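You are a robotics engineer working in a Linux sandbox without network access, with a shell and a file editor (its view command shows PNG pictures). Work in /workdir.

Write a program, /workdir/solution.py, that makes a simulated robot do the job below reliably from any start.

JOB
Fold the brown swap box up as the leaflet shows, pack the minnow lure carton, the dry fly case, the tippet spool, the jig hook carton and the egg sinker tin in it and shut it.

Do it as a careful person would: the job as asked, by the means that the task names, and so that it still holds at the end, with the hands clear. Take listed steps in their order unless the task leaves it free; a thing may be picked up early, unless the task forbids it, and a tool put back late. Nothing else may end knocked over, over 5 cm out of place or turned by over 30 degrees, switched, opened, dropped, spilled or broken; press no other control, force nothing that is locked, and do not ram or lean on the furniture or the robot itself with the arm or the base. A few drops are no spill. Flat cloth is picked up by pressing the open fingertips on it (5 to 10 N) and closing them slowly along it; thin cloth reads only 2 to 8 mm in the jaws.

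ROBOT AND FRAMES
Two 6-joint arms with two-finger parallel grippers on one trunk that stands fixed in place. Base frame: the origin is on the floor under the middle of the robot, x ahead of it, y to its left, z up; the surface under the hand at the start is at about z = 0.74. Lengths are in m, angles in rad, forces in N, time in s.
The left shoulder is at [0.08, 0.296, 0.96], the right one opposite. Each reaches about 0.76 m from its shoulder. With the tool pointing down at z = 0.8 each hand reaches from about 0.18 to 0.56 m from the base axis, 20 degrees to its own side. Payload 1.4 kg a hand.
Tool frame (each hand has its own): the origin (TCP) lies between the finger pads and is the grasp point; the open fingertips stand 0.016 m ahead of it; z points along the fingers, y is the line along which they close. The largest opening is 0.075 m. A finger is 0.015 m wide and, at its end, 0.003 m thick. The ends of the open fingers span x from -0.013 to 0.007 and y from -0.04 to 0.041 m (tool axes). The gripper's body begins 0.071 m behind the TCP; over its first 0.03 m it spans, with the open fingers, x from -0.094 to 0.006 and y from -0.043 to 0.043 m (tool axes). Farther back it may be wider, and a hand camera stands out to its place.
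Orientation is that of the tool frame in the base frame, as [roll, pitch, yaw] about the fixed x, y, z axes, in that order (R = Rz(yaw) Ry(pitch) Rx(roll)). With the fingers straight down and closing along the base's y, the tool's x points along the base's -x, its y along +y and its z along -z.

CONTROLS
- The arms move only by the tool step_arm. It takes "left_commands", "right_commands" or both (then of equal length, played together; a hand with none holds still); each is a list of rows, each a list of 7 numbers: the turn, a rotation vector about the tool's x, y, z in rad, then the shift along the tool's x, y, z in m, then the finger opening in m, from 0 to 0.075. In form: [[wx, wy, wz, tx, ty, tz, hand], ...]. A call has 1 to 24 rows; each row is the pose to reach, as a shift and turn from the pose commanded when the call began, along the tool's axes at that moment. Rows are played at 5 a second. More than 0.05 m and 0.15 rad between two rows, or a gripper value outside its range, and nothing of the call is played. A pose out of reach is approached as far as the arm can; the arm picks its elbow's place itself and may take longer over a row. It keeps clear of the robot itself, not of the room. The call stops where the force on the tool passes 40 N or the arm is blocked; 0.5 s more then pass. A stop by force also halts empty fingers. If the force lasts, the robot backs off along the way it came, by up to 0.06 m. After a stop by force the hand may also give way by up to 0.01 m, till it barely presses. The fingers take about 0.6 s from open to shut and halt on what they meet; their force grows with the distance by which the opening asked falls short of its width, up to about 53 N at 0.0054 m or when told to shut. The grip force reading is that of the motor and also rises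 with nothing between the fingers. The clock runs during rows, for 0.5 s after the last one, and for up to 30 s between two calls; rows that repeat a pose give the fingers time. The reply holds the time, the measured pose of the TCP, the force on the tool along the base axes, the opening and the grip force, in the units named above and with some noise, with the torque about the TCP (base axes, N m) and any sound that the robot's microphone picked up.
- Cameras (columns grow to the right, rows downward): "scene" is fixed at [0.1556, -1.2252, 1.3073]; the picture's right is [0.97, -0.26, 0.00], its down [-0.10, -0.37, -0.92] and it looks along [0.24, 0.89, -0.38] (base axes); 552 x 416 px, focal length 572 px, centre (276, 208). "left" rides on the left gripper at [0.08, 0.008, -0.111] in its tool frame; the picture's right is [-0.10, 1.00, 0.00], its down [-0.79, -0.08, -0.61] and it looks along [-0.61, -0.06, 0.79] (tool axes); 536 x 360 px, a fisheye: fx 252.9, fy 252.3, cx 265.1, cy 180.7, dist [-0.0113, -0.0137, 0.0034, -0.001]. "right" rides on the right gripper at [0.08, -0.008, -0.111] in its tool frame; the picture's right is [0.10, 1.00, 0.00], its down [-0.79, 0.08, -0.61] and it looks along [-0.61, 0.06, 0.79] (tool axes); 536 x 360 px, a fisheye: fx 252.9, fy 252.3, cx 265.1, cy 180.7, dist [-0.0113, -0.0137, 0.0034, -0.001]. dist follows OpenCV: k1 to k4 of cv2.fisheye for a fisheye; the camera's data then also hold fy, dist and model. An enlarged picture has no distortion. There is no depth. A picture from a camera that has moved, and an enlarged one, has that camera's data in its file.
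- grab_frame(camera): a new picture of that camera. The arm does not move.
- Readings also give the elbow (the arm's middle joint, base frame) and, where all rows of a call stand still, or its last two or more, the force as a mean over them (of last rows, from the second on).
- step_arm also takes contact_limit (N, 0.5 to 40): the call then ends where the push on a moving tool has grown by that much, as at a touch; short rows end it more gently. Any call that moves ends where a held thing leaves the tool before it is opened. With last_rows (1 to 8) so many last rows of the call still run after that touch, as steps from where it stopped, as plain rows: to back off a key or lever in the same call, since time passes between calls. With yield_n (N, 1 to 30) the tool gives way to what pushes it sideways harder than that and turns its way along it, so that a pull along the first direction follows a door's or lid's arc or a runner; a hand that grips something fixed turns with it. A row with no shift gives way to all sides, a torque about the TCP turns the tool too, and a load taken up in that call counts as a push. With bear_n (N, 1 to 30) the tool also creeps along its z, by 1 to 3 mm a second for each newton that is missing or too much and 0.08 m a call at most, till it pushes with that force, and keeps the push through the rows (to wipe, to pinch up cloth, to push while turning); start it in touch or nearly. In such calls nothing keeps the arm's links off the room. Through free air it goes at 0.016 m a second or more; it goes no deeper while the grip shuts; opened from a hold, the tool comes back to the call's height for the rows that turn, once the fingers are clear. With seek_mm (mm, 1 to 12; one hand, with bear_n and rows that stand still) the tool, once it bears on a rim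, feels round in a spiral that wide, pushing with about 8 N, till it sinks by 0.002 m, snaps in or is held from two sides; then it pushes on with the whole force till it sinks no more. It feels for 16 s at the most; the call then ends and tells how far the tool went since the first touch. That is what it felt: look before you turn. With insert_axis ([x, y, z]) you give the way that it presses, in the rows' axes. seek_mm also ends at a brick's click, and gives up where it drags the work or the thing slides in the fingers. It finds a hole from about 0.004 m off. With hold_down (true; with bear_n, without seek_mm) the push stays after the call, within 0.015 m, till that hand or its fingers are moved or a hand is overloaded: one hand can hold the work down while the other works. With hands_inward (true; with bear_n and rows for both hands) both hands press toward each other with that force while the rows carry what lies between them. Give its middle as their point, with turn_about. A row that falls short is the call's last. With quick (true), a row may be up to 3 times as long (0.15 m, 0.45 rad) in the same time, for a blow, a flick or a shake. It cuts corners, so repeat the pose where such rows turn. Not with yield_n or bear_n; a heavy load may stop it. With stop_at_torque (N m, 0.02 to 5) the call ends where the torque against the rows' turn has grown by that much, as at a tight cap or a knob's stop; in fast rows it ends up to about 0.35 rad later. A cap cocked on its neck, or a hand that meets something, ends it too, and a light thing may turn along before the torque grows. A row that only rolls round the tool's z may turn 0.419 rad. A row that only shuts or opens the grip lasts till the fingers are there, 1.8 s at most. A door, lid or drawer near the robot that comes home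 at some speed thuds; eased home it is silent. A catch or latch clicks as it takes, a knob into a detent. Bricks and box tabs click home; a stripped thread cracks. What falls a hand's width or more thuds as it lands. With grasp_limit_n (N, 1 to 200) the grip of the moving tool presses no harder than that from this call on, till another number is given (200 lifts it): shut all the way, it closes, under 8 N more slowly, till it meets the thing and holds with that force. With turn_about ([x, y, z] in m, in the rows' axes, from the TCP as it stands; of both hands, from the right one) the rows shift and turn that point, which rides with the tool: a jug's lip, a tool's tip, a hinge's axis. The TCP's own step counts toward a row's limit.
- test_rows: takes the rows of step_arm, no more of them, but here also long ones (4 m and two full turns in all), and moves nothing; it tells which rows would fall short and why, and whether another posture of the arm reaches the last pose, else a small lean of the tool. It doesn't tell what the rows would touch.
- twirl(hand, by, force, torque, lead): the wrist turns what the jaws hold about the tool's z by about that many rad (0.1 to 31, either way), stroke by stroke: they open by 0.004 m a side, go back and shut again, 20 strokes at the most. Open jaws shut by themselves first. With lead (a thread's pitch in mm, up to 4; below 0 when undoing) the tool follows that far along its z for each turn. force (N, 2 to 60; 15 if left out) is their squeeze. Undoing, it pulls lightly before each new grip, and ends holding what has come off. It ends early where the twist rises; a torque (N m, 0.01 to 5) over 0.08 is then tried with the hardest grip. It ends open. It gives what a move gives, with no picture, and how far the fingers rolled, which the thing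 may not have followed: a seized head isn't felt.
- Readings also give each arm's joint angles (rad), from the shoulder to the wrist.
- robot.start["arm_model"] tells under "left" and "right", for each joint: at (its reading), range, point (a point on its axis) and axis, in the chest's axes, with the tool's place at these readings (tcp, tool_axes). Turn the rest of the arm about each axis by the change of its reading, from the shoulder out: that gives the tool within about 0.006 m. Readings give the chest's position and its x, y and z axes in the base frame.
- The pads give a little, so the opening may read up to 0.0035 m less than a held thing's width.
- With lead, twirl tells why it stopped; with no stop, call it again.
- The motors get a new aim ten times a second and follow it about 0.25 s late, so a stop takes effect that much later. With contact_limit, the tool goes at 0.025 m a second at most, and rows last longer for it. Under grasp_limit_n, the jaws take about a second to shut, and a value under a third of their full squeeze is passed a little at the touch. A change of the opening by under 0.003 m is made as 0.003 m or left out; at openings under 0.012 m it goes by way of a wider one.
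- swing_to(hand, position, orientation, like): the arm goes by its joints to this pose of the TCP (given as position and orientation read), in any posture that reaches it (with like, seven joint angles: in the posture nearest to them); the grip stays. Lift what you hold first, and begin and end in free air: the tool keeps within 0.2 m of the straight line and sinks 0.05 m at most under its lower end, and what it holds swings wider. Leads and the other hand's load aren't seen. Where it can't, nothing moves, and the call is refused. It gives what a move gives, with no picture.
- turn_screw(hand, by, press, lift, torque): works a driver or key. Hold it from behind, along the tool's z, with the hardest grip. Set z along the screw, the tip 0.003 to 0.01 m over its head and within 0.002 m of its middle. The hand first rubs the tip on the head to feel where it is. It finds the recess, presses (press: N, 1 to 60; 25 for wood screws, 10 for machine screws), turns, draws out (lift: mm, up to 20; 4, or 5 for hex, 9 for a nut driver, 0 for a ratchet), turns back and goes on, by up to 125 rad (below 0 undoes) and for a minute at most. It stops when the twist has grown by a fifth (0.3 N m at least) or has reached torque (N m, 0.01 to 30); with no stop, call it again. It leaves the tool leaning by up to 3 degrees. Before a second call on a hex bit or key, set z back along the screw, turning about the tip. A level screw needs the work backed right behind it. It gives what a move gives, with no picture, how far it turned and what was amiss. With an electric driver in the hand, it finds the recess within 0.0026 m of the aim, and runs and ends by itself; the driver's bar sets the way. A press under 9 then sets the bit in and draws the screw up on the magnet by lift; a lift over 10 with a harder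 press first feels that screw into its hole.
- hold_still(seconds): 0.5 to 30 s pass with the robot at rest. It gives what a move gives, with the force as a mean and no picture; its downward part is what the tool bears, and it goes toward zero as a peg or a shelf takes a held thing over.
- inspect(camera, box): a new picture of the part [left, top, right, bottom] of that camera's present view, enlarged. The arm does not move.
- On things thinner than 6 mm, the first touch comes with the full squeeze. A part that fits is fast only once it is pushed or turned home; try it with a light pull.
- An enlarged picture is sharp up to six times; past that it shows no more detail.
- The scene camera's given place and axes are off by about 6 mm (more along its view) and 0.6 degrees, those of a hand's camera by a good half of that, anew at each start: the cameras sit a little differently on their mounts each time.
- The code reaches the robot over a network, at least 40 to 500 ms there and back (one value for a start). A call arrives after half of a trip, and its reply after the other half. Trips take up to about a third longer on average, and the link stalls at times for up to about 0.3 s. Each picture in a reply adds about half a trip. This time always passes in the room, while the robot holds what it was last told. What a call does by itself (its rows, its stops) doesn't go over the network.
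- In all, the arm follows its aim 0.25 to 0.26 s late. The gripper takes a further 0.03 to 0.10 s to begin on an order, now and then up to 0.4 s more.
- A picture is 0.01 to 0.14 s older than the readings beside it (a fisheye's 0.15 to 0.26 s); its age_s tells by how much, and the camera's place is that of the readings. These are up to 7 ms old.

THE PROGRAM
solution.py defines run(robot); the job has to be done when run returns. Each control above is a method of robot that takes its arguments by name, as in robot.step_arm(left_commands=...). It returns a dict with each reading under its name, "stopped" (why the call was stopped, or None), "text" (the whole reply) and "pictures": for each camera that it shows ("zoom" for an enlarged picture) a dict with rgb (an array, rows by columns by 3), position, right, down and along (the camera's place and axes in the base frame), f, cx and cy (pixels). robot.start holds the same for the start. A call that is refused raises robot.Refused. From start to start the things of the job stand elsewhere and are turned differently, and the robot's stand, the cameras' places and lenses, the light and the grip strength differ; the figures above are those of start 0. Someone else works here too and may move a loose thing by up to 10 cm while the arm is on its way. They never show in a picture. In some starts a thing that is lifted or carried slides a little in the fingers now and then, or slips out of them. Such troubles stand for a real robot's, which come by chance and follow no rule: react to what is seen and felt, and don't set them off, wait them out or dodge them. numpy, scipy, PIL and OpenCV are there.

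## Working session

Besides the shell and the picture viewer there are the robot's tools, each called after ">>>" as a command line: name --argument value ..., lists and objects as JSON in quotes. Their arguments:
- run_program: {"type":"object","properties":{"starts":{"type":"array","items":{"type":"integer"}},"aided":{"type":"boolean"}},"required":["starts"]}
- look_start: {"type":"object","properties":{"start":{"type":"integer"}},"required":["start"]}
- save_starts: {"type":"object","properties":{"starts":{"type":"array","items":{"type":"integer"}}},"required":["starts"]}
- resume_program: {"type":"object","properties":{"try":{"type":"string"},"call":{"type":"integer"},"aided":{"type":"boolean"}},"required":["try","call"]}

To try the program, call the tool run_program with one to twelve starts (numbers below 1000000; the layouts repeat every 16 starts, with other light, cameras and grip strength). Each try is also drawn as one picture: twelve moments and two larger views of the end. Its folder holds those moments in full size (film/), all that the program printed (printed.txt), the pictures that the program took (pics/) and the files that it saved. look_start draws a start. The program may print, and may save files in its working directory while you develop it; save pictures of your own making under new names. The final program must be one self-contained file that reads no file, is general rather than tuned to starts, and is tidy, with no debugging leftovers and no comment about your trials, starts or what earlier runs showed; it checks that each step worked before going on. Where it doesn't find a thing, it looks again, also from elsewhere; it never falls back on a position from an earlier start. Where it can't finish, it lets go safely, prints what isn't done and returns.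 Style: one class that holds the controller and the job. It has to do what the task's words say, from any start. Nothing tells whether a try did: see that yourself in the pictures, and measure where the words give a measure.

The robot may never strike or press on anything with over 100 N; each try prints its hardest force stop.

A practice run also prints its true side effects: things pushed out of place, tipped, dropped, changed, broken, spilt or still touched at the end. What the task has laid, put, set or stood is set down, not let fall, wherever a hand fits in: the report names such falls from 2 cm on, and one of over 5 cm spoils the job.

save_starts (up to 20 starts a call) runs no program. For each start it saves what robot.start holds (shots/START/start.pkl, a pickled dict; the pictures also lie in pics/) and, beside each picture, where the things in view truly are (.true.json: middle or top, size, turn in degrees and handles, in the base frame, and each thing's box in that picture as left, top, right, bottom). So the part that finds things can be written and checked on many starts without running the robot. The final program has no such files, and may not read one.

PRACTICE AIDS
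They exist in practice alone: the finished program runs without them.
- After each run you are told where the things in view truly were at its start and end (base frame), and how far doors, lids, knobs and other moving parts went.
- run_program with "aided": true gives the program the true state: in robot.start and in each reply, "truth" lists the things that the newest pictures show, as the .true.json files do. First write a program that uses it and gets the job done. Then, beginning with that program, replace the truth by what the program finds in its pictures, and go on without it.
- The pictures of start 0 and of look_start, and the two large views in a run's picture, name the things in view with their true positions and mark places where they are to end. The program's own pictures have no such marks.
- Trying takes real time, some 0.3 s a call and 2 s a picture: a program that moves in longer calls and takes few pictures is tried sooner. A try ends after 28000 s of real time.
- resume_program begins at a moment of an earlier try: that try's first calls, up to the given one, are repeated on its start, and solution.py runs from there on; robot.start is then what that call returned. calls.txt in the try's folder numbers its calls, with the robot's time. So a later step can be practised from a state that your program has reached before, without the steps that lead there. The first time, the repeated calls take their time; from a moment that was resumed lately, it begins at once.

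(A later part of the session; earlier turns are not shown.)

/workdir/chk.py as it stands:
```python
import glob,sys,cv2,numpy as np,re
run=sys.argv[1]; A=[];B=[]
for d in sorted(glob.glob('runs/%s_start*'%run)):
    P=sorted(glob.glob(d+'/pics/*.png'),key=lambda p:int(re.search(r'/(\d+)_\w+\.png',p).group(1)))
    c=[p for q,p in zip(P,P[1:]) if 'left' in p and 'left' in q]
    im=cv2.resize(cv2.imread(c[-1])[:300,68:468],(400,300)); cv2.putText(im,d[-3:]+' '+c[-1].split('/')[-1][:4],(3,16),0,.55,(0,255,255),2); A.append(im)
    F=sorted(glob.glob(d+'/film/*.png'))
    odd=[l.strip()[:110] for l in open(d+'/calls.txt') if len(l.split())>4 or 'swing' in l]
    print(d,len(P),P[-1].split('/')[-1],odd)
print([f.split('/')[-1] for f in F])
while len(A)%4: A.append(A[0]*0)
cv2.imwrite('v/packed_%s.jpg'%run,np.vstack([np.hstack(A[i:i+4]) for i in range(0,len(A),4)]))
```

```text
truly, at the start (base frame, m): brown swap box middle [0.45, -0.14, 0.741], turned -180.0 degrees; minnow lure carton middle [0.564, 0.178, 0.76], turned -90.0 degrees; brown swap box inside top [0.45, -0.142, 0.743], turned -180.0 degrees; dry fly case middle [0.479, 0.217, 0.757], turned -90.0 degrees; tippet spool middle [0.342, 0.274, 0.756], turned -146.0 degrees; jig hook carton middle [0.48, 0.125, 0.757], turned -90.0 degrees; egg sinker tin middle [0.314, 0.184, 0.757], turned -112.0 degrees; brown swap box right front ear middle [0.327, -0.035, 0.741], turned to -0.0 degrees (shut 90.0, open 0.0); brown swap box right side middle [0.327, -0.14, 0.741], turned to 0.0 degrees (shut 90.0, open 0.0); swap goods board middle [0.459, 0.177, 0.744], turned -90.0 degrees; brown swap box front wall middle [0.45, -0.037, 0.741], turned to -0.0 degrees (shut 90.0, open 0.0); brown swap box wall top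 middle [0.45, -0.012, 0.741], turned to -0.0 degrees (shut 90.0, open 0.0); brown swap box right back ear middle [0.327, -0.243, 0.741], turned to 0.0 degrees (shut 90.0, open 0.0); brown swap box inner wall middle [0.45, 0.012, 0.741], turned to 0.0 degrees (shut 90.0, open 0.0); brown swap box back wall middle [0.45, -0.244, 0.741], turned to -0.0 degrees (shut 90.0, open 0.0); brown swap box left front ear middle [0.573, -0.035, 0.741], turned to -0.0 degrees (shut 90.0, open 0.0)
truly, at the end (base frame, m): brown swap box middle [0.407, -0.127, 0.741], turned 171.0 degrees; brown swap box inside top [0.407, -0.129, 0.743], turned 171.0 degrees; brown swap box right back ear middle [0.319, -0.193, 0.763], turned to 89.3 degrees (shut 90.0, open 0.0); brown swap box back wall middle [0.395, -0.209, 0.763], turned to 87.0 degrees (shut 90.0, open 0.0); swap goods board middle [0.46, 0.177, 0.744], turned -89.0 degrees; brown swap box lid middle [0.406, -0.134, 0.784], turned to 93.0 degrees (shut 90.0, open 0.0); brown swap box right lid wing middle [0.31, -0.116, 0.768], turned to 87.5 degrees (shut 90.0, open 0.0); brown swap box right side middle [0.307, -0.111, 0.763], turned to 89.7 degrees (shut 90.0, open 0.0); brown swap box left side middle [0.508, -0.143, 0.763], turned to 89.1 degrees (shut 90.0, open 0.0)
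truly, parts that move: brown swap box right front ear turns from 90 (shut) to 0 (open) degrees: -0 at the start, -10.4 to 157.9 on the way, 89.5 at the end; brown swap box right side turns from 90 (shut) to 0 (open) degrees: 0 at the start, 0 to 139.3 on the way, 89.7 at the end; brown swap box front wall turns from 90 (shut) to 0 (open) degrees: -0 at the start, -1.1 to 90.9 on the way, 89.3 at the end; brown swap box wall top turns from 90 (shut) to 0 (open) degrees: -0 at the start, -0 to 97.4 on the way, 83.3 at the end; brown swap box right back ear turns from 90 (shut) to 0 (open) degrees: 0 at the start, -10.4 to 152 on the way, 89.3 at the end; brown swap box inner wall turns from 90 (shut) to 0 (open) degrees: 0 at the start, 0 to 106.9 on the way, 95.7 at the end; brown swap box back wall turns from 90 (shut) to 0 (open) degrees: -0 at the start, -0 to 90.6 on the way, 87 at the end; brown swap box left front ear turns from 90 (shut) to 0 (open) degrees: -0 at the start, -24.1 to 155.9 on the way, 89.5 at the end
The box is folded, packed and shut.

start 731214: the program ran to its end; ended at 1837 s after 1000 calls; force stops 0; side effects: none; picture: runs/070_start731214/film.png
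truly, at the start (base frame, m): brown swap box middle [0.45, -0.29, 0.741], turned -180.0 degrees; minnow lure carton middle [0.566, 0.007, 0.76], turned -100.0 degrees; brown swap box inside top [0.45, -0.292, 0.743], turned -180.0 degrees; dry fly case middle [0.488, 0.06, 0.757], turned -100.0 degrees; tippet spool middle [0.401, -0.023, 0.757], turned 109.0 degrees; jig hook carton middle [0.473, -0.031, 0.757], turned -100.0 degrees; egg sinker tin middle [0.313, 0.052, 0.755], turned 3.0 degrees; brown swap box right front ear middle [0.327, -0.185, 0.741], turned to -0.0 degrees (shut 90.0, open 0.0); brown swap box right side middle [0.327, -0.29, 0.741], turned to 0.0 degrees (shut 90.0, open 0.0); brown swap box front wall middle [0.45, -0.187, 0.741], turned to -0.0 degrees (shut 90.0, open 0.0); brown swap box wall top middle [0.45, -0.162, 0.741], turned to -0.0 degrees (shut 90.0, open 0.0); brown swap box inner wall middle [0.45, -0.138, 0.741], turned to 0.0 degrees (shut 90.0, open 0.0); brown swap box right back ear middle [0.327, -0.393, 0.741], turned to 0.0 degrees (shut 90.0, open 0.0); brown swap box back wall middle [0.45, -0.394, 0.741], turned to -0.0 degrees (shut 90.0, open 0.0); brown swap box left front ear middle [0.573, -0.185, 0.741], turned to -0.0 degrees (shut 90.0, open 0.0); brown swap box left side middle [0.573, -0.29, 0.741], turned to 0.0 degrees (shut 90.0, open 0.0)
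truly, at the end (base frame, m): brown swap box middle [0.358, -0.226, 0.741], turned 162.0 degrees; brown swap box inside top [0.358, -0.227, 0.743], turned 162.0 degrees; brown swap box back wall middle [0.333, -0.304, 0.763], turned to 87.0 degrees (shut 90.0, open 0.0); brown swap box right back ear middle [0.261, -0.276, 0.763], turned to 89.3 degrees (shut 90.0, open 0.0); brown swap box lid middle [0.356, -0.232, 0.784], turned to 93.0 degrees (shut 90.0, open 0.0); brown swap box right lid wing middle [0.264, -0.199, 0.768], turned to 87.5 degrees (shut 90.0, open 0.0); brown swap box left side middle [0.455, -0.257, 0.763], turned to 89.1 degrees (shut 90.0, open 0.0); brown swap box right side middle [0.262, -0.194, 0.763], turned to 89.5 degrees (shut 90.0, open 0.0); brown swap box wall top middle [0.383, -0.151, 0.785], turned to 81.1 degrees (shut 90.0, open 0.0); brown swap box lid flap middle [0.38, -0.159, 0.767], turned to 86.4 degrees (shut 90.0, open 0.0); brown swap box inner wall middle [0.382, -0.155, 0.764], turned to 97.8 degrees (shut 90.0, open 0.0); brown swap box front wall middle [0.384, -0.148, 0.763], turned to 89.4 degrees (shut 90.0, open 0.0); brown swap box right front ear middle [0.312, -0.128, 0.763], turned to 89.5 degrees (shut 90.0, open 0.0)
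truly, parts that move: brown swap box right front ear turns from 90 (shut) to 0 (open) degrees: -0 at the start, -11.3 to 158.7 on the way, 89.5 at the end; brown swap box right side turns from 90 (shut) to 0 (open) degrees: 0 at the start, 0 to 139.7 on the way, 89.5 at the end; brown swap box front wall turns from 90 (shut) to 0 (open) degrees: -0 at the start, -1.4 to 91 on the way, 89.4 at the end; brown swap box wall top turns from 90 (shut) to 0 (open) degrees: -0 at the start, -0.1 to 96.7 on the way, 81.1 at the end; brown swap box inner wall turns from 90 (shut) to 0 (open) degrees: 0 at the start, 0 to 106.5 on the way, 97.8 at the end; brown swap box right back ear turns from 90 (shut) to 0 (open) degrees: 0 at the start, -11.3 to 146.8 on the way, 89.3 at the end; brown swap box back wall turns from 90 (shut) to 0 (open) degrees: -0 at the start, -0 to 90.6 on the way, 87 at the end; brown swap box left front ear turns from 90 (shut) to 0 (open) degrees: -0 at the start, -25.6 to 153.9 on the way, 89.5 at the end
The box is folded, packed and shut.

start 731215: the program ran to its end; ended at 1535 s after 701 calls; force stops 0; side effects: none; picture: runs/070_start731215/film.png
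truly, at the start (base frame, m): brown swap box middle [0.4, -0.09, 0.741], turned -180.0 degrees; minnow lure carton middle [0.505, 0.23, 0.76], turned -90.0 degrees; brown swap box inside top [0.4, -0.092, 0.743], turned -180.0 degrees; dry fly case middle [0.42, 0.27, 0.757], turned -90.0 degrees; tippet spool middle [0.49, 0.136, 0.757], turned 102.0 degrees; jig hook carton middle [0.42, 0.178, 0.757], turned -90.0 degrees; egg sinker tin middle [0.339, 0.27, 0.758], turned 23.0 degrees; brown swap box right side middle [0.277, -0.09, 0.741], turned to 0.0 degrees (shut 90.0, open 0.0); brown swap box right front ear middle [0.277, 0.015, 0.741], turned to -0.0 degrees (shut 90.0, open 0.0); swap goods board middle [0.4, 0.23, 0.744], turned -90.0 degrees; brown swap box front wall middle [0.4, 0.013, 0.741], turned to -0.0 degrees (shut 90.0, open 0.0); brown swap box right back ear middle [0.277, -0.193, 0.741], turned to 0.0 degrees (shut 90.0, open 0.0); brown swap box wall top middle [0.4, 0.038, 0.741], turned to -0.0 degrees (shut 90.0, open 0.0); brown swap box inner wall middle [0.4, 0.062, 0.741], turned to 0.0 degrees (shut 90.0, open 0.0); brown swap box back wall middle [0.4, -0.194, 0.741], turned to -0.0 degrees (shut 90.0, open 0.0); brown swap box right lid wing middle [0.287, -0.294, 0.741], turned to 0.0 degrees (shut 90.0, open 0.0)
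truly, at the end (base frame, m): brown swap box middle [0.419, -0.09, 0.741], turned -177.0 degrees; brown swap box inside top [0.419, -0.092, 0.743], turned -177.0 degrees; swap goods board middle [0.4, 0.23, 0.744], turned -90.0 degrees; brown swap box right back ear middle [0.346, -0.172, 0.763], turned to 89.4 degrees (shut 90.0, open 0.0); brown swap box back wall middle [0.423, -0.173, 0.763], turned to 87.0 degrees (shut 90.0, open 0.0); brown swap box right lid wing middle [0.322, -0.099, 0.768], turned to 87.7 degrees (shut 90.0, open 0.0); brown swap box right side middle [0.318, -0.095, 0.763], turned to 90.5 degrees (shut 90.0, open 0.0); brown swap box lid middle [0.419, -0.098, 0.785], turned to 92.7 degrees (shut 90.0, open 0.0)
truly, parts that move: brown swap box right side turns from 90 (shut) to 0 (open) degrees: 0 at the start, 0 to 140.5 on the way, 90.5 at the end; brown swap box right front ear turns from 90 (shut) to 0 (open) degrees: -0 at the start, -13 to 159.5 on the way, 89.6 at the end; brown swap box front wall turns from 90 (shut) to 0 (open) degrees: -0 at the start, -0.7 to 91 on the way, 89.4 at the end; brown swap box right back ear turns from 90 (shut) to 0 (open) degrees: 0 at the start, -12.9 to 149 on the way, 89.4 at the end; brown swap box wall top turns from 90 (shut) to 0 (open) degrees: -0 at the start, -0 to 97.3 on the way, 82.9 at the end; brown swap box inner wall turns from 90 (shut) to 0 (open) degrees: 0 at the start, 0 to 109.8 on the way, 96.1 at the end; brown swap box back wall turns from 90 (shut) to 0 (open) degrees: -0 at the start, -0 to 90.6 on the way, 87 at the end; brown swap box right lid wing turns from 90 (shut) to 0 (open) degrees: 0 at the start, -0.2 to 147.3 on the way, 87.7 at the end
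The box is folded, packed and shut.

start 905601: the program ran to its end; ended at 1392 s after 802 calls; force stops 0; side effects: none; picture: runs/070_start905601/film.png
truly, at the start (base frame, m): brown swap box middle [0.5, -0.24, 0.741], turned -180.0 degrees; minnow lure carton middle [0.605, 0.08, 0.76], turned -90.0 degrees; brown swap box inside top [0.5, -0.242, 0.743], turned -180.0 degrees; dry fly case middle [0.52, 0.12, 0.757], turned -90.0 degrees; tippet spool middle [0.373, 0.18, 0.756], turned 121.0 degrees; jig hook carton middle [0.52, 0.028, 0.757], turned -90.0 degrees; egg sinker tin middle [0.409, 0.077, 0.758], turned -174.0 degrees; brown swap box right front ear middle [0.377, -0.135, 0.741], turned to -0.0 degrees (shut 90.0, open 0.0); brown swap box right side middle [0.377, -0.24, 0.741], turned to 0.0 degrees (shut 90.0, open 0.0); brown swap box front wall middle [0.5, -0.137, 0.741], turned to -0.0 degrees (shut 90.0, open 0.0); brown swap box wall top middle [0.5, -0.112, 0.741], turned to -0.0 degrees (shut 90.0, open 0.0); brown swap box inner wall middle [0.5, -0.088, 0.741], turned to 0.0 degrees (shut 90.0, open 0.0); brown swap box right back ear middle [0.377, -0.343, 0.741], turned to 0.0 degrees (shut 90.0, open 0.0); brown swap box back wall middle [0.5, -0.344, 0.741], turned to -0.0 degrees (shut 90.0, open 0.0); brown swap box left front ear middle [0.623, -0.135, 0.741], turned to -0.0 degrees (shut 90.0, open 0.0); brown swap box left side middle [0.623, -0.24, 0.741], turned to 0.0 degrees (shut 90.0, open 0.0)
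truly, at the end (base frame, m): brown swap box middle [0.392, -0.167, 0.741], turned 173.0 degrees; brown swap box inside top [0.392, -0.168, 0.743], turned 173.0 degrees; brown swap box back wall middle [0.382, -0.249, 0.763], turned to 87.0 degrees (shut 90.0, open 0.0); brown swap box right back ear middle [0.306, -0.236, 0.763], turned to 89.4 degrees (shut 90.0, open 0.0); brown swap box lid middle [0.391, -0.174, 0.785], turned to 92.8 degrees (shut 90.0, open 0.0); brown swap box right lid wing middle [0.295, -0.16, 0.768], turned to 87.6 degrees (shut 90.0, open 0.0); brown swap box right side middle [0.291, -0.155, 0.763], turned to 90.2 degrees (shut 90.0, open 0.0); brown swap box left side middle [0.493, -0.179, 0.763], turned to 89.1 degrees (shut 90.0, open 0.0); brown swap box wall top middle [0.401, -0.089, 0.785], turned to 81.5 degrees (shut 90.0, open 0.0); brown swap box lid flap middle [0.4, -0.097, 0.768], turned to 86.6 degrees (shut 90.0, open 0.0); brown swap box inner wall middle [0.401, -0.093, 0.764], turned to 97.4 degrees (shut 90.0, open 0.0); brown swap box right front ear middle [0.327, -0.08, 0.763], turned to 89.6 degrees (shut 90.0, open 0.0); brown swap box front wall middle [0.402, -0.086, 0.763], turned to 89.4 degrees (shut 90.0, open 0.0)
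truly, parts that move: brown swap box right front ear turns from 90 (shut) to 0 (open) degrees: -0 at the start, -13.9 to 155.5 on the way, 89.6 at the end; brown swap box right side turns from 90 (shut) to 0 (open) degrees: 0 at the start, 0 to 141 on the way, 90.2 at the end; brown swap box front wall turns from 90 (shut) to 0 (open) degrees: -0 at the start, -1.5 to 90.9 on the way, 89.4 at the end; brown swap box wall top turns from 90 (shut) to 0 (open) degrees: -0 at the start, -0.3 to 97.8 on the way, 81.5 at the end; brown swap box inner wall turns from 90 (shut) to 0 (open) degrees: 0 at the start, -0.1 to 106.6 on the way, 97.4 at the end; brown swap box right back ear turns from 90 (shut) to 0 (open) degrees: 0 at the start, -13.9 to 153.7 on the way, 89.4 at the end; brown swap box back wall turns from 90 (shut) to 0 (open) degrees: -0 at the start, -0.1 to 90.7 on the way, 87 at the end; brown swap box left front ear turns from 90 (shut) to 0 (open) degrees: -0 at the start, -23.4 to 151.7 on the way, 89.5 at the end
The box is folded, packed and shut.

start 905607: the program ran to its end; ended at 1488 s after 805 calls; force stops 0; side effects: none; picture: runs/070_start905607/film.png
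truly, at the start (base frame, m): brown swap box middle [0.35, -0.24, 0.741], turned -180.0 degrees; minnow lure carton middle [0.454, 0.071, 0.76], turned -95.0 degrees; brown swap box inside top [0.35, -0.242, 0.743], turned -180.0 degrees; dry fly case middle [0.372, 0.118, 0.757], turned -95.0 degrees; tippet spool middle [0.208, 0.151, 0.756], turned -29.0 degrees; jig hook carton middle [0.365, 0.027, 0.757], turned -95.0 degrees; egg sinker tin middle [0.294, -0.01, 0.758], turned 167.0 degrees; swap goods board middle [0.349, 0.08, 0.744], turned -95.0 degrees; brown swap box front wall middle [0.35, -0.137, 0.741], turned to -0.0 degrees (shut 90.0, open 0.0); brown swap box right front ear middle [0.227, -0.135, 0.741], turned to -0.0 degrees (shut 90.0, open 0.0); brown swap box wall top middle [0.35, -0.112, 0.741], turned to -0.0 degrees (shut 90.0, open 0.0); brown swap box inner wall middle [0.35, -0.088, 0.741], turned to 0.0 degrees (shut 90.0, open 0.0); brown swap box right side middle [0.227, -0.24, 0.741], turned to 0.0 degrees (shut 90.0, open 0.0); brown swap box left front ear middle [0.473, -0.135, 0.741], turned to -0.0 degrees (shut 90.0, open 0.0); brown swap box back wall middle [0.35, -0.344, 0.741], turned to -0.0 degrees (shut 90.0, open 0.0); brown swap box right back ear middle [0.227, -0.343, 0.741], turned to 0.0 degrees (shut 90.0, open 0.0)
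truly, at the end (base frame, m): brown swap box middle [0.38, -0.164, 0.741], turned 170.0 degrees; brown swap box inside top [0.38, -0.165, 0.743], turned 170.0 degrees; brown swap box back wall middle [0.365, -0.245, 0.763], turned to 87.0 degrees (shut 90.0, open 0.0); brown swap box right back ear middle [0.29, -0.227, 0.763], turned to 89.3 degrees (shut 90.0, open 0.0); brown swap box lid middle [0.379, -0.171, 0.784], turned to 93.0 degrees (shut 90.0, open 0.0); brown swap box right lid wing middle [0.283, -0.151, 0.768], turned to 87.4 degrees (shut 90.0, open 0.0); brown swap box right side middle [0.28, -0.146, 0.763], turned to 89.5 degrees (shut 90.0, open 0.0); brown swap box left side middle [0.48, -0.181, 0.763], turned to 89.1 degrees (shut 90.0, open 0.0); swap goods board middle [0.349, 0.08, 0.744], turned -95.0 degrees; box leaflet middle [0.651, -0.261, 0.873], turned -97.0 degrees; brown swap box wall top middle [0.394, -0.086, 0.785], turned to 82.0 degrees (shut 90.0, open 0.0); brown swap box lid flap middle [0.392, -0.094, 0.767], turned to 86.4 degrees (shut 90.0, open 0.0); brown swap box inner wall middle [0.393, -0.09, 0.764], turned to 97.0 degrees (shut 90.0, open 0.0); brown swap box right front ear middle [0.32, -0.073, 0.763], turned to 89.5 degrees (shut 90.0, open 0.0); brown swap box front wall middle [0.394, -0.083, 0.763], turned to 89.4 degrees (shut 90.0, open 0.0)
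truly, parts that move: brown swap box front wall turns from 90 (shut) to 0 (open) degrees: -0 at the start, -1 to 91.1 on the way, 89.4 at the end; brown swap box right front ear turns from 90 (shut) to 0 (open) degrees: -0 at the start, -9.8 to 153.2 on the way, 89.5 at the end; brown swap box wall top turns from 90 (shut) to 0 (open) degrees: -0 at the start, -0 to 97.3 on the way, 82 at the end; brown swap box inner wall turns from 90 (shut) to 0 (open) degrees: 0 at the start, 0 to 107.2 on the way, 97 at the end; brown swap box right side turns from 90 (shut) to 0 (open) degrees: 0 at the start, 0 to 139 on the way, 89.5 at the end; brown swap box left front ear turns from 90 (shut) to 0 (open) degrees: -0 at the start, -15.4 to 152.6 on the way, 89.5 at the end; brown swap box back wall turns from 90 (shut) to 0 (open) degrees: -0 at the start, -0 to 90.6 on the way, 87 at the end; brown swap box right back ear turns from 90 (shut) to 0 (open) degrees: 0 at the start, -9.8 to 153.7 on the way, 89.3 at the end
The box is folded, packed and shut.

start 905610: the program ran to its end; ended at 1434 s after 839 calls; force stops 0; side effects: none; picture: runs/070_start905610/film.png
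truly, at the start (base frame, m): brown swap box middle [0.35, -0.19, 0.741], turned -180.0 degrees; minnow lure carton middle [0.455, 0.13, 0.76], turned -90.0 degrees; brown swap box inside top [0.35, -0.192, 0.743], turned -180.0 degrees; dry fly case middle [0.37, 0.17, 0.757], turned -90.0 degrees; tippet spool middle [0.452, 0.041, 0.757], turned 84.0 degrees; jig hook carton middle [0.37, 0.078, 0.757], turned -90.0 degrees; egg sinker tin middle [0.266, 0.142, 0.758], turned 81.0 degrees; brown swap box front wall middle [0.35, -0.087, 0.741], turned to -0.0 degrees (shut 90.0, open 0.0); brown swap box back wall middle [0.35, -0.294, 0.741], turned to -0.0 degrees (shut 90.0, open 0.0); brown swap box left side middle [0.473, -0.19, 0.741], turned to 0.0 degrees (shut 90.0, open 0.0); brown swap box wall top middle [0.35, -0.062, 0.741], turned to -0.0 degrees (shut 90.0, open 0.0); brown swap box right side middle [0.227, -0.19, 0.741], turned to 0.0 degrees (shut 90.0, open 0.0); brown swap box inner wall middle [0.35, -0.038, 0.741], turned to 0.0 degrees (shut 90.0, open 0.0); brown swap box left front ear middle [0.473, -0.085, 0.741], turned to -0.0 degrees (shut 90.0, open 0.0); brown swap box right front ear middle [0.227, -0.085, 0.741], turned to -0.0 degrees (shut 90.0, open 0.0); brown swap box left back ear middle [0.473, -0.293, 0.741], turned to 0.0 degrees (shut 90.0, open 0.0)
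truly, at the end (base frame, m): brown swap box middle [0.402, -0.163, 0.741], turned 174.0 degrees; brown swap box inside top [0.401, -0.164, 0.743], turned 174.0 degrees; brown swap box right back ear middle [0.316, -0.232, 0.763], turned to 89.3 degrees (shut 90.0, open 0.0); brown swap box back wall middle [0.393, -0.245, 0.763], turned to 87.0 degrees (shut 90.0, open 0.0); brown swap box lid middle [0.401, -0.17, 0.785], turned to 92.8 degrees (shut 90.0, open 0.0); brown swap box right lid wing middle [0.304, -0.156, 0.768], turned to 87.6 degrees (shut 90.0, open 0.0); brown swap box right side middle [0.3, -0.152, 0.763], turned to 89.3 degrees (shut 90.0, open 0.0); swap goods board middle [0.35, 0.13, 0.744], turned -90.0 degrees; brown swap box left side middle [0.503, -0.173, 0.763], turned to 89.1 degrees (shut 90.0, open 0.0); box leaflet middle [0.643, -0.231, 0.873], turned -89.0 degrees; brown swap box wall top middle [0.41, -0.084, 0.785], turned to 80.8 degrees (shut 90.0, open 0.0); brown swap box lid flap middle [0.409, -0.093, 0.768], turned to 86.6 degrees (shut 90.0, open 0.0); brown swap box right front ear middle [0.336, -0.077, 0.763], turned to 89.5 degrees (shut 90.0, open 0.0); brown swap box inner wall middle [0.41, -0.088, 0.765], turned to 98.1 degrees (shut 90.0, open 0.0); brown swap box front wall middle [0.41, -0.081, 0.763], turned to 89.4 degrees (shut 90.0, open 0.0)
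truly, parts that move: brown swap box front wall turns from 90 (shut) to 0 (open) degrees: -0 at the start, -0.9 to 90.8 on the way, 89.4 at the end; brown swap box back wall turns from 90 (shut) to 0 (open) degrees: -0 at the start, -0.1 to 90.7 on the way, 87 at the end; brown swap box left side turns from 90 (shut) to 0 (open) degrees: 0 at the start, 0 to 143.7 on the way, 89.1 at the end; brown swap box wall top turns from 90 (shut) to 0 (open) degrees: -0 at the start, -0 to 96.9 on the way, 80.8 at the end; brown swap box right side turns from 90 (shut) to 0 (open) degrees: 0 at the start, 0 to 134.8 on the way, 89.3 at the end; brown swap box inner wall turns from 90 (shut) to 0 (open) degrees: 0 at the start, 0 to 108.6 on the way, 98.1 at the end; brown swap box left front ear turns from 90 (shut) to 0 (open) degrees: -0 at the start, -21.6 to 149.5 on the way, 89.5 at the end; brown swap box right front ear turns from 90 (shut) to 0 (open) degrees: -0 at the start, -1.1 to 153.5 on the way, 89.5 at the end
The box is folded, packed and shut.
```

```bash
cd /workdir && python3 chk.py 070 | cut -c1-420; ls runs/070_start731211/pics | grep png | awk -F_ '$1>620' | sort -n | tr '\n' ' '; cat runs/070_start731211/pics/$(ls runs/070_start731211/pics | grep left.json | sort -n | tail -1)
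```

```text
runs/070_start480011 159 772_left.png ['336 763.9 s swing_to', '337 765.0 s swing_to', '341 771.8 s swing_to', '342 772.9 s swing_to']
runs/070_start480012 180 871_left.png ['372 695.8 s swing_to', '373 696.6 s swing_to']
runs/070_start480013 158 781_left.png ['337 702.0 s swing_to', '338 703.0 s swing_to']
runs/070_start480015 150 744_left.png ['326 649.6 s swing_to', '327 650.5 s swing_to']
runs/070_start731211 256 1024_left.png ['340 651.0 s swing_to', '341 651.8 s swing_to', '344 655.6 s swing_to', '345 656.4 s swing_to', '693 1244.7 s swing_to', '694 1245.5 s swing_to']
runs/070_start731212 167 854_left.png ['364 695.8 s swing_to', '365 696.6 s swing_to', '369 702.2 s swing_to', '370 703.0 s swing_to', '373 707.5 s swing_to', '374 708.4 s swing_to', '578 1128.8 s swing_to', '579 1129.7 s swing_to']
runs/070_start731213 164 783_left.png ['336 774.7 s swing_to', '337 776.0 s swing_to', '340 781.0 s swing_to', '341 782.3 s swing_to']
runs/070_start731214 209 1063_left.png ['450 889.3 s swing_to', '451 890.3 s swing_to', '454 894.6 s swing_to', '455 895.6 s swing_to', '797 1535.6 s swing_to', '798 1536.6 s swing_to', '853 1611.5 s swing_to', '854 1612.5 s swing_to', '876 1638.1 s swing_to', '877 1639.0 s swing_to', '901 1666.9 s swing_to', '902 1667.9 s swing_to']
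runs/070_start731215 156 761_left.png ['336 753.0 s swing_to', '337 754.2 s swing_to']
runs/070_start905601 176 858_left.png ['394 694.2 s swing_to', '395 695.0 s swing_to', '398 699.0 s swing_to', '399 699.8 s swing_to', '402 704.0 s swing_to', '403 704.8 s swing_to']
runs/070_start905607 176 864_left.png ['442 829.7 s swing_to', '443 830.6 s swing_to', '446 835.0 s swing_to', '447 835.9 s swing_to']
runs/070_start905610 191 899_left.png []
['00_0s.png', '01_40s.png', '02_89s.png', '03_129s.png', '04_225s.png', '05_315s.png', '06_494s.png', '07_686s.png', '08_852s.png', '09_1000s.png', '10_1236s.png', '11_1434s.png']
623_zoom.png 635_left.png 638_left.png 641_left.png 645_left.png 649_left.png 652_left.png 655_left.png 658_left.png 668_zoom.png 678_left.png 682_left.png 686_left.png 697_zoom.png 708_left.png 711_left.png 714_left.png 718_left.png 722_left.png 725_left.png 728_left.png 731_left.png 737_left.png 752_left.png 755_left.png 758_left.png 759_zoom.png 762_left.png 765_left.png 768_left.png 769_zoom.png 773_left.png 777_left.png 783_left.png 787_left.png 788_zoom.png 791_left.png 792_zoom.png 795_left.png 797_left.png 801_left.png 804_left.png 805_zoom.png 808_left.png 811_left.png 814_left.png 815_zoom.png 820_left.png 824_left.png 829_left.png 833_left.png 834_zoom.png 837_left.png 838_zoom.png 841_left.png 844_zoom.png 846_right.png 848_zoom.png 850_left.png 852_left.png 856_left.png 859_left.png 860_zoom.png 863_left.png 866_left.png 869_left.png 870_zoom.png 874_left.png 878_left.png 883_left.png 887_left.png 888_zoom.png 892_left.png 893_zoom.png 896_left.png 898_left.png 902_left.png 905_left.png 906_zoom.png 909_left.png 912_left.png 915_left.png 916_zoom.png 920_left.png 924_left.png 929_left.png 934_left.png 935_zoom.png 938_left.png 939_zoom.png 942_left.png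 945_zoom.png 947_right.png 949_zoom.png 951_left.png 953_zoom.png 955_left.png 957_left.png 960_left.png 963_left.png 964_zoom.png 967_left.png 970_left.png 973_left.png 974_zoom.png 979_left.png 982_left.png 985_left.png 988_left.png 989_zoom.png 992_left.png 995_left.png 998_left.png 999_zoom.png 1003_left.png 1007_left.png 1012_left.png 1016_left.png 1017_zoom.png 1020_left.png 1021_zoom.png 1024_left.png {"position": [0.3273, -0.0515, 0.9719], "right": [-0.6814, 0.6107, -0.4033], "down": [0.3574, 0.7586, 0.5447], "along": [0.6387, 0.227, -0.7352], "f": 252.9, "cx": 265.1, "cy": 180.7, "fy": 252.3, "dist": [-0.0113, -0.0137, 0.0034, -0.001], "model": "fisheye", "age_s": 0.188}
```

View /workdir/runs/070_start731211/film.png

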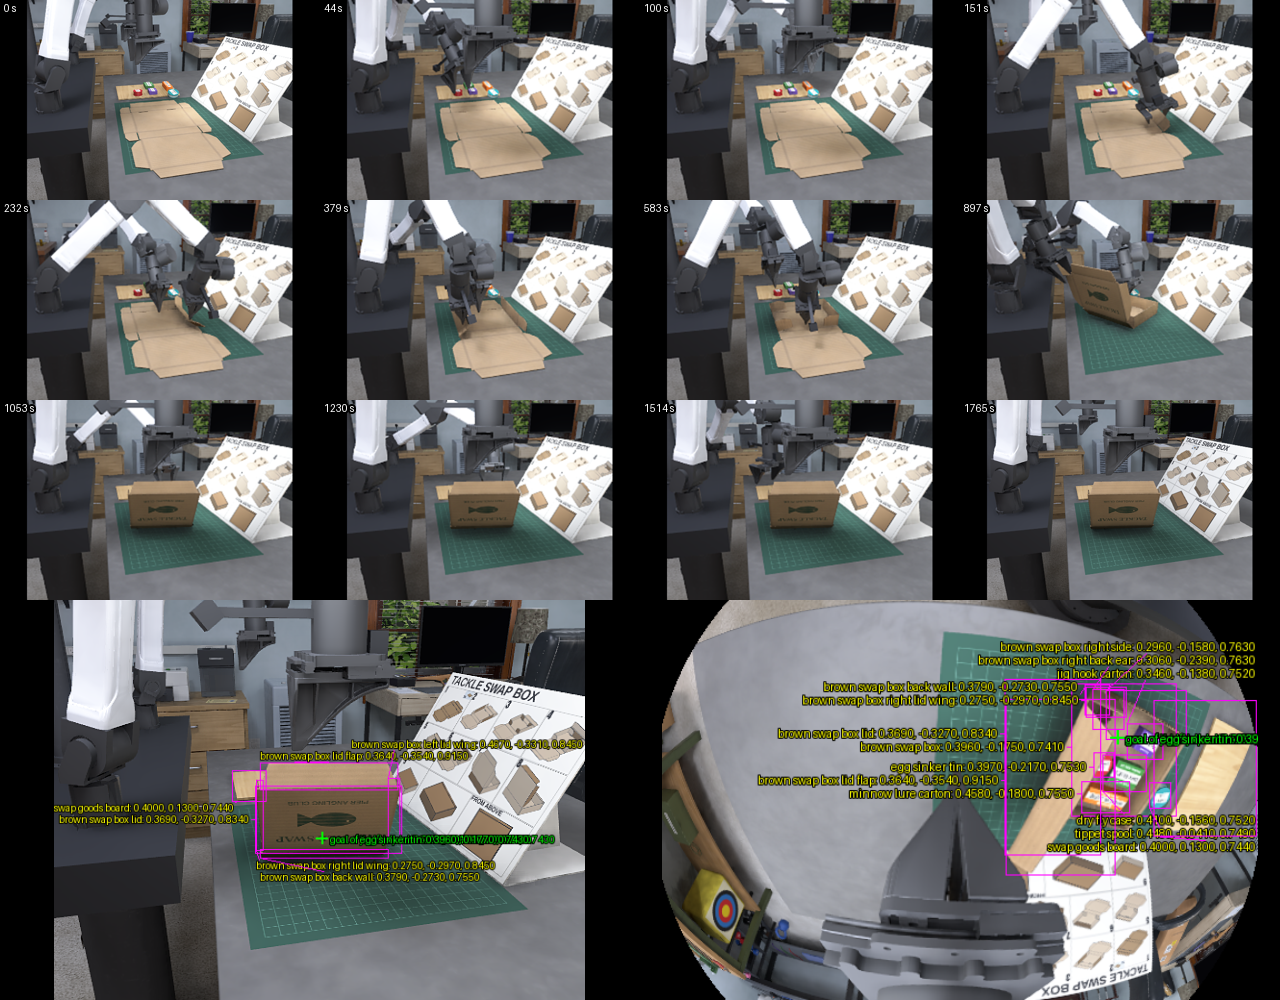

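```bash
cd /workdir && grep -n "def likeness" -B75 -A40 src/a_geo.py; cat exp/f2.py; cat mk.py
```

```text
193-
194-
195-def ancestry():
196-    """Which creases move which panel."""
197-    table = np.zeros((len(NAMES), len(NAMES)))
198-    for i, name in enumerate(NAMES[1:], 1):
199-        table[i] = table[NAMES.index(PANELS[name].parent)]
200-        table[i, i] = 1
201-    return table
202-
203-
204-def face_samples():
205-    """Points all over the flat blank, and their panels."""
206-    rows, columns = np.mgrid[:800:24, :1400:24].reshape(2, -1)
207-    panel = np.r_[PANEL_MAP[rows, columns], RIM.panel[::2]]
208-    point = np.r_[np.c_[rows / 2000 - 0.2, columns / 2000 - 0.35, np.full(len(rows), CARD / 2)], RIM.point[::2]]
209-    return SimpleNamespace(point=point[panel >= 0], panel=panel[panel >= 0])
210-
211-
212-RIM, PANEL_MAP, ANCESTRY = rim_samples(), panel_map(), ancestry()
213-FACES = face_samples()
214-
215-
216-def cast(turns, shifts, eye, targets):
217-    """How far along the rays to some targets (1 at the target) each panel is met first; infinite where it isn't."""
218-    start = np.einsum("pji,pj->pi", turns, eye - shifts)[:, None]
219-    way = (targets - eye) @ turns
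220-    first = np.full(way.shape[:2], np.inf)
221-    for level in (0.0002, CARD / 2, CARD - 0.0002):
222-        t = (level - start[..., 2]) / np.where(np.abs(way[..., 2]) < 1e-9, 1e-9, way[..., 2])
223-        hit = start[..., :2] + t[..., None] * way[..., :2]
224-        cell = np.clip(hit * 2000 + (400.5, 700.5), 0, (799, 1399)).astype(int)
225-        met = (PANEL_MAP[cell[..., 0], cell[..., 1]] == np.arange(len(turns))[:, None]) & (t > 0)
226-        first = np.where(met, np.minimum(first, t), first)
227-    return first
228-
229-
230-def good(width, length, height, hue, hue_spread, saturation, slot, pale_side=False, labelled=True):
231-    """A thing to pack: its size (round if as long as wide), colour and place in the box; points and normals of its
232-    outline, and points on its label and to either side of that."""
233-    turn = np.linspace(0, 2 * np.pi, 40, endpoint=False) + np.pi / 40
234-    normals = rim = np.c_[np.cos(turn), np.sin(turn), 0 * turn]
235-    label = np.r_[0.25 * rim[::4], 0.85 * rim[::4], 0.85 * rim[2::4]]
236-    if width != length:
237-        rim = normals / np.abs(normals).max(1, keepdims=True)
238-        normals = np.trunc(rim)
239-        label = np.array([(x, y, 0) for x in (0, -0.75, 0.75) for y in np.linspace(-0.8, 0.8, 10)])
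240-    half = vec(width / 2, length / 2, 0)
241-    return SimpleNamespace(width=width, length=length, height=height, round=width == length, slot=vec(*slot),
242-                           hue=hue, hue_spread=hue_spread, saturation=saturation, pale_side=pale_side,
243-                           rim=rim * half, normals=normals, label=label * half + height * UP, labelled=labelled)
244-
245-
246-def upset(thing):
247-    """A thing as it is when it lies on its label, and on its side."""
248-    colour = thing.hue, thing.hue_spread, thing.saturation
249-    return [good(width, thing.length, height, *colour, thing.slot, thing.pale_side, labelled=False)
250-            for width, height in ((thing.width, thing.height), (thing.height, thing.width))]
251-
252-
253-GOODS = {"minnow lure carton": good(0.03, 0.09, 0.024, 21, 8, 0.6, (0.063, 0.002)),
254-         "dry fly case": good(0.044, 0.066, 0.018, 110, 30, 0.25, (0.01, 0.018)),
255-         "tippet spool": good(0.05, 0.05, 0.018, 186, 21, 0.22, (-0.053, -0.036), pale_side=True),
256-         "jig hook carton": good(0.038, 0.046, 0.018, 265, 30, 0.22, (-0.053, 0.022)),
257-         "egg sinker tin": good(0.042, 0.042, 0.02, 357, 14, 0.35, (0.01, -0.043))}
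258-
259-
260-def outside(thing, place, points):
261-    """How far points lie outside the outline of a thing that stands at a place (x, y, yaw), seen from above."""
262-    offset = np.abs((points[..., :2] - place[:2]) @ rz(place[2])[:2, :2])
263-    if thing.round:
264-        return np.linalg.norm(offset, axis=-1) - thing.width / 2
265-    return (offset - (thing.width / 2, thing.length / 2)).max(-1)
266-
267-
268:def likeness(rgb, thing):
269-    """How much each pixel looks like a thing's colour, and like its label or glare on it; and its saturation,
270-    which counts below zero for another hue."""
271-    hsv = cv2.cvtColor(cv2.GaussianBlur(rgb, (0, 0), 0.8) / 255, cv2.COLOR_RGB2HSV)
272-    hue, saturation, value = np.moveaxis(hsv, 2, 0)
273-    astray = np.abs((hue - thing.hue + 180) % 360 - 180) - thing.hue_spread
274-    colour = np.clip(0.5 - 2 * astray / thing.hue_spread, 0, 1) * np.clip(value / 0.06 - 1.2, 0, 1)
275-    colour *= np.clip((saturation - thing.saturation) / 0.15 + 0.5, 0, 1)
276-    white = np.clip((0.24 - saturation) / 0.14, 0, 1) * np.clip((value / np.percentile(value, 90) - 0.65) / 0.25, 0, 1)
277-    return np.stack([colour, white, saturation * np.clip((20 - astray) / 8, -1, 1)], 2).astype(np.float32)
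278-
279-
280-def finger_parts(gap):
281-    """Convex pieces of the gripper in the tool frame, as corner points."""
282-    cuts = [(0.016, -0.006, 0.0025), (-0.012, -0.03, 0.0074), (-0.033, -0.05, 0.016), (-0.052, -0.08, 0.024),
283-            (-0.068, -0.094, 0.024)]
284-    parts = [np.array([[x, s * (gap / 2 + y), z] for z, x0, t in pair for x in (x0, 0.006) for y in (0, t)])
285-             for s in (1, -1) for pair in zip(cuts, cuts[1:])]
286-    return parts + [np.array([[x, y, z] for x in (-0.094, 0.008) for y in (-0.043, 0.043) for z in (-0.064, -0.1)])]
287-
288-
289-def fingertip(depth):
290-    """Corners of the end of the shut fingers, from the middle of their tips back to a depth, in tool axes."""
291-    thick = 0.003 + 0.17 * depth
292-    return np.array([[x, s * y, z] for x, y, z in ((.006, .003, 0), (-.006, .003, 0), (.006, thick, -depth),
293-                                                   (-.006 - .8 * depth, thick, -depth)) for s in (1, -1)])
294-
295-
296-def jaws(gap):
297-    """Points around the open fingers, from the middle between their tips, in tool axes."""
298-    return np.array([[x, s * (gap / 2 + y), -depth]
299-                     for depth, thick in ((0, .0025), (.01, .0043), (.02, .006), (.03, .008), (.042, .013))
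300-                     for x in np.linspace(-.006 - .85 * depth, .006, 4) for y in (0, thick) for s in (1, -1)])
301-
302-
303-def finger_outline(gap):
304-    """Points, tangents and outward directions of the open fingers' silhouette as the hand camera sees it."""
305-    rows = []
306-    for s in (1, -1):
307-        for z in (13, 10, 6, 2, -2, -6, -10, -16, -22, -28, -34, -40):
308-            slope = 0.178 if z > -12 else 0.418
SNAPS = ()
def main(b):
    steps(b)
import sys,base64,zlib,glob,pickle
# mk.py exp.py [ckfile]
src=''.join(open(f).read() for f in sorted(glob.glob('src/*.py')))
ck=''
if len(sys.argv)>2:
    raw=open(sys.argv[2],'rb').read(); ck=base64.b85encode(zlib.compress(raw)).decode(); print('resume at call',pickle.loads(raw)['n'])
open('solution.py','w').write(src+'\nCHECK = %r\n'%ck+open('dev/harness.py').read()+open('dev/common.py').read()+open(sys.argv[1]).read())
```

```bash
cd /workdir && python3 - <<'EOF'
import glob,cv2,numpy as np,re
d='runs/070_start731211/pics/'
A=[]
for n in (725,731,737,752,755,758,762,765,768,773,777,783,787,791,795,797):
    im=cv2.resize(cv2.imread(d+'%d_left.png'%n),(450,302)); cv2.putText(im,str(n),(3,16),0,.55,(0,255,255),2); A.append(im)
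cv2.imwrite('v/c_070.jpg',np.vstack([np.hstack(A[i:i+4]) for i in range(0,len(A),4)]))
EOF
sed -n 676,700p runs/070_start731211/calls.txt | tr '\n' ';'; cat dev/harness.py dev/common.py; ls dev exp; grep -l "resemblance\|\.spot(" *.py
```

```text
676 1224.3 s step_arm;677 1225.1 s step_arm;678 1225.2 s grab_frame;679 1227.5 s step_arm;680 1228.9 s step_arm;681 1229.7 s step_arm;682 1230.5 s step_arm;683 1230.6 s grab_frame;684 1231.5 s step_arm;685 1232.3 s step_arm;686 1233.1 s step_arm;687 1234.1 s step_arm;688 1235.9 s step_arm;689 1236.7 s step_arm;690 1237.5 s step_arm;691 1240.1 s step_arm;692 1243.8 s step_arm;693 1244.7 s swing_to;694 1245.5 s swing_to;695 1246.7 s step_arm;696 1247.7 s step_arm;697 1248.5 s step_arm;698 1248.5 s grab_frame;699 1250.9 s step_arm;700 1251.7 s step_arm;

import pickle, base64, zlib, time, traceback
np.set_printoptions(suppress=True, linewidth=200)
RECS = []; T0 = time.time()
LOG = open('log.txt', 'w')
def log(*a):
    print(*a, file=LOG, flush=True)
class Counter:
    def __init__(s, r, n):
        s.r = r; s.n = n; s.start = r.start; s.Refused = r.Refused; s.truth = {}; s.t = 0; s.pics = 0; s.last = r.start
        s.eat(r.start)
    def eat(s, r):
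        for t in r.get('truth') or []:
            s.truth[t['name'].replace('brown swap box ', '')] = dict(t, n=s.n)
    def __getattr__(s, k):
        f = getattr(s.r, k)
        def g(**a):
            s.n += 1
            r = f(**a); s.eat(r); s.t = r.get('time_s', s.t)
            if 'left_position' in r: s.last = r
            txt = r['text']
            if r.get('stopped'): log('#', s.n, 'STOP', r['stopped'][:90])
            odd = [l for l in txt.split('\n') if not l.startswith(('time_s', 'left_', 'right_', 'chest', 'left joints', 'right joints', 'truth', 'stops so far', 'stopped in')) and l.strip()]
            odd = [l for l in odd if 'joints allow' not in l and len(l) > (0 if k not in ('inspect', 'grab_frame') else 90)]
            if odd: log('#', s.n, 'TEXT', [l[:260] for l in odd])
            return r
        return g
class Dev(BoxPacker):
    def __init__(s, robot):
        s.raw = robot
        if CHECK:
            d = pickle.loads(zlib.decompress(base64.b85decode(CHECK)))
            s.robot = Counter(robot, d.pop('n')); s.robot.truth = d.pop('truth'); s.__dict__.update(d)
            for a in s.arms.values(): rest_pose(a)
            s.__dict__.setdefault('home', vec(.4, -.09, TABLE)); s.__dict__.setdefault('clicked', False); s.__dict__.setdefault('last_ranges', {}); s.__dict__.setdefault('laid', {}); s.__dict__.setdefault('shapes', dict(GOODS))
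        else:
            BoxPacker.__init__(s, Counter(robot, 0))
    def note(s, reply):
        for h, a in s.arms.items():
            RECS.append((h, a.q_sent.copy(), a.q.copy(), a.force.copy(), vec(*reply[h + '_wrist_torque']), s.robot.n, a.gap, a.wrench.copy()))
    def rec(s, h):
        a = s.arms[h]; RECS.append((h, a.q_sent.copy(), a.q.copy(), a.force.copy(), vec(*s.robot.last[h + '_wrist_torque'])))
        pickle.dump(RECS, open('recs.pkl', 'wb'))
    def mark(s, name):
        s.send({'right': [(s.arms['right'].q_sent, s.arms['right'].grip)]})
        d = {k: v for k, v in s.__dict__.items() if k not in ('robot', 'raw')}
        d['n'] = s.robot.n; d['truth'] = s.robot.truth
        pickle.dump(d, open('ck_%s.pkl' % name, 'wb')); log('MARK', name, s.robot.n, s.robot.t, 'real %.0f cpu %.0f' % (time.time() - T0, time.process_time()))
    def show(s, h, tag='', finger=0):
        p = s.finger(h, finger); a = s.arms[h]
        log('#', s.robot.n, tag, h, 't', s.robot.t, 'tip', (s.local(p) * 1e3).round(1), 'miss', (s.miss(h) * 1e3).round(1), np.degrees(unrot(s.tool(h)[1] @ s.aimed(h)[1].T)).round(1), 'F', a.force, 'gap', a.gap, 'grip', s.robot.last[h + '_grip_force'])
    def angles(s, tag=''):
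        T = s.robot.truth; n = max(t['n'] for t in T.values()) if T else 0
        b = T.get('brown swap box')
        log('   ', tag, ' '.join('%s %.0f' % (TN.get(k, k), t['now']) for k, t in sorted(T.items()) if 'now' in t and t['n'] == n and abs(t['now']) > .6), b and (b['centre'], b['yaw'], b['tilt']))
    def snap(s, tag='', at=(0, 0, .02), half=.2):
        if not hasattr(s, 'scenepic'):
            s.scenepic = {k: v for k, v in s.robot.grab_frame(camera='scene')['pictures']['scene'].items() if k != 'rgb'}
        pic = s.scenepic
        Q = (s.world(at) - pic['position']) @ np.c_[pic['right'], pic['down'], pic['along']]
        u, v = project(pic, Q); w = half * pic['f'] / Q[2]
        r = s.robot.inspect(camera='scene', box=[int(max(0, u - w)), int(max(0, v - w * .75)), int(min(552, u + w)), int(min(416, v + w * .75))])
        cv2.imwrite('s_%04d_%s.jpg' % (s.robot.n, tag), r['pictures']['zoom']['rgb'][:, :, ::-1])
        s.angles(tag)
    def match(s, views, span, ranges):
        tag = '%04d' % s.robot.n; x0 = s.x.copy()
        pickle.dump(dict(views=[{k: v for k, v in view.__dict__.items() if k not in ('rgb', 'edges')} for view in views], x=s.x, P=s.P, truth=s.robot.truth, n=s.robot.n, arms=s.arms, span=span, ranges=ranges, home=s.home), open('m_%s_%d.pkl' % (tag, span * 1000), 'wb'))
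        s.counts = []; r = BoxPacker.match(s, views, span, ranges)
        for view in views: cv2.imwrite('o_%s_%s.jpg' % (tag, view.camera), overlay(s, view))
        T = {TN[k]: t['now'] for k, t in s.robot.truth.items() if k in TN and t['n'] >= s.robot.n - 2}
        d = s.x - x0
        log('  look', tag, '%.2f' % r[0], 'lead %.0f' % r[1] if ranges else ' '.join('%d/%d' % tuple(c) for c in s.counts[-len(views):]), 'span %d' % (span * 1000) if span > .02 else '', 'd %.0f %.0f %.0f' % (d[0] * 1e3, d[1] * 1e3, np.degrees(d[5])), 'at %.0f %.0f %.0f' % (s.x[0] * 1e3, s.x[1] * 1e3, np.degrees(s.x[5])),
            ' '.join('%s %.0f/%s' % (k, s.angle(k), '%.0f' % T[k] if k in T else '?') for k in NAMES[1:] if abs(s.angle(k) - T.get(k, s.angle(k))) > 7 or k in ranges))
        return r
    def fit_box(s, view, least=.5, place=None, panels=None, coarse=True):
        c = BoxPacker.fit_box(s, view, least, place, panels, coarse); s.__dict__.setdefault('counts', []).append(c)
        if least > .6: log('  fit', s.robot.n, view.camera, c)
        return c
    def view(s, camera, pic):
        v = BoxPacker.view(s, camera, pic); v.x0 = s.x.copy(); return v
def overlay(b, view, k=1.5):
    im = cv2.resize(view.pic['rgb'][:, :, ::-1], None, fx=k, fy=k, interpolation=cv2.INTER_CUBIC)
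    e = b.edge_profiles(view, 2.5)
    for uv, sc, sp in zip(e.uv, e.score, e.spread):
        j = sc.argmax(); ok = sc[j] > 5 and abs(e.d[j]) < sp + .25
        cv2.circle(im, tuple(np.round(((uv + .5) * k - .5) * 4).astype(int)), 5, (0, 255, 0) if ok else (0, 0, 255), -1, cv2.LINE_AA, 2)
    return im
def run(robot):
    b = Dev(robot)
    try:
        main(b)
    except Exception:
        log(traceback.format_exc()); print(traceback.format_exc()[-600:])
    pickle.dump(RECS, open('recs.pkl', 'wb'))

TN = {'front wall': 'front', 'wall top': 'top', 'inner wall': 'inner', 'back wall': 'back', 'lid': 'lid', 'lid flap': 'flap'}
for _a, _k in (('right', 'N'), ('left', 'F')):
    TN.update({_a + ' side': 'side' + _k, _a + ' front ear': 'fear' + _k, _a + ' back ear': 'bear' + _k, _a + ' lid wing': 'wing' + _k})
def _probe(s, hand, tag):
    s.show(hand, tag)
    if tag in SNAPS: s.snap(tag, s.local(s.tool(hand)[0]), .15)
Dev.probe = _probe
def _trace(s, h, force):
    a = s.arms[h]
    log('  >', s.robot.n, (s.local(s.finger(h, -1)) * 1e3).round(), 'miss', (s.miss(h) * 1e3).round(), 'ff', force.round(1), 'gap', a.gap, s.robot.last[h + '_grip_force'])
Dev.trace = _trace
Dev.remark = lambda s, *a: None if a[0] == 'fit' and a[2] > 0 else log('  remark', *a)
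STEPS = ['find', 'fold_sides', 'fold_ears', 'fold_front', 'fold_back', 'fold_wings', 'pack', 'shut']
def steps(b, last='shut', skip=()):
    for k in STEPS[getattr(b, 'done', 0):STEPS.index(last) + 1]:
        log('=====', k)
        if k not in skip and b.persist(getattr(b, k)): return log('GAVE UP')
        b.done = STEPS.index(k) + 1; b.mark(k)

LASTV = [None]
def _shoot(s, hand):
    LASTV[0] = BoxPacker.shoot(s, hand); return LASTV[0]
Dev.shoot = _shoot
def _spotted(s, view, name, score, place, thing):
    view = view or LASTV[0]
    if not hasattr(view, 'saved'):
        view.saved = True
        pickle.dump(dict(views=[{k: v for k, v in view.__dict__.items() if k not in ('rgb', 'edges')}], x=s.x, P=s.P, truth=s.robot.truth, n=s.robot.n, arms=s.arms, home=s.home), open('g_%04d.pkl' % s.robot.n, 'wb'))
    t = s.robot.truth.get(name)
    err = '' if place is None or not t else '%s %.0f' % (((place[:2] - t['centre'][:2]) * 1e3).round(), 0 if GOODS[name].round else (place[2] - t['yaw']) % 180 - 90)
    log('  spot', s.robot.n, view.camera[0], name[:6] + ('' if thing.labelled else ' UPSET %.3f' % thing.height), '%.2f' % score, err, '' if place is None or not s.calibrated else (s.local(vec(*place[:2], 0))[:2] * 1e3).round())
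Dev.spotted = _spotted
dev:
common.py
harness.py
pinch_old.txt

exp:
e10.py
e11.py
e11b.py
e12.py
e13.py
e14.py
e15.py
e16.py
e17.py
e18.py
e19.py
e20.py
e21.py
e22.py
e23.py
e24.py
e25.py
e26.py
e27.py
e28.py
e4.py
e5.py
e6.py
e7.py
e8.py
e9.py
f1.py
f2.py
f3.py
solution.py
t23.py
t28.py
t32.py
t38.py
t40.py
t41.py
t55.py
t56.py
```

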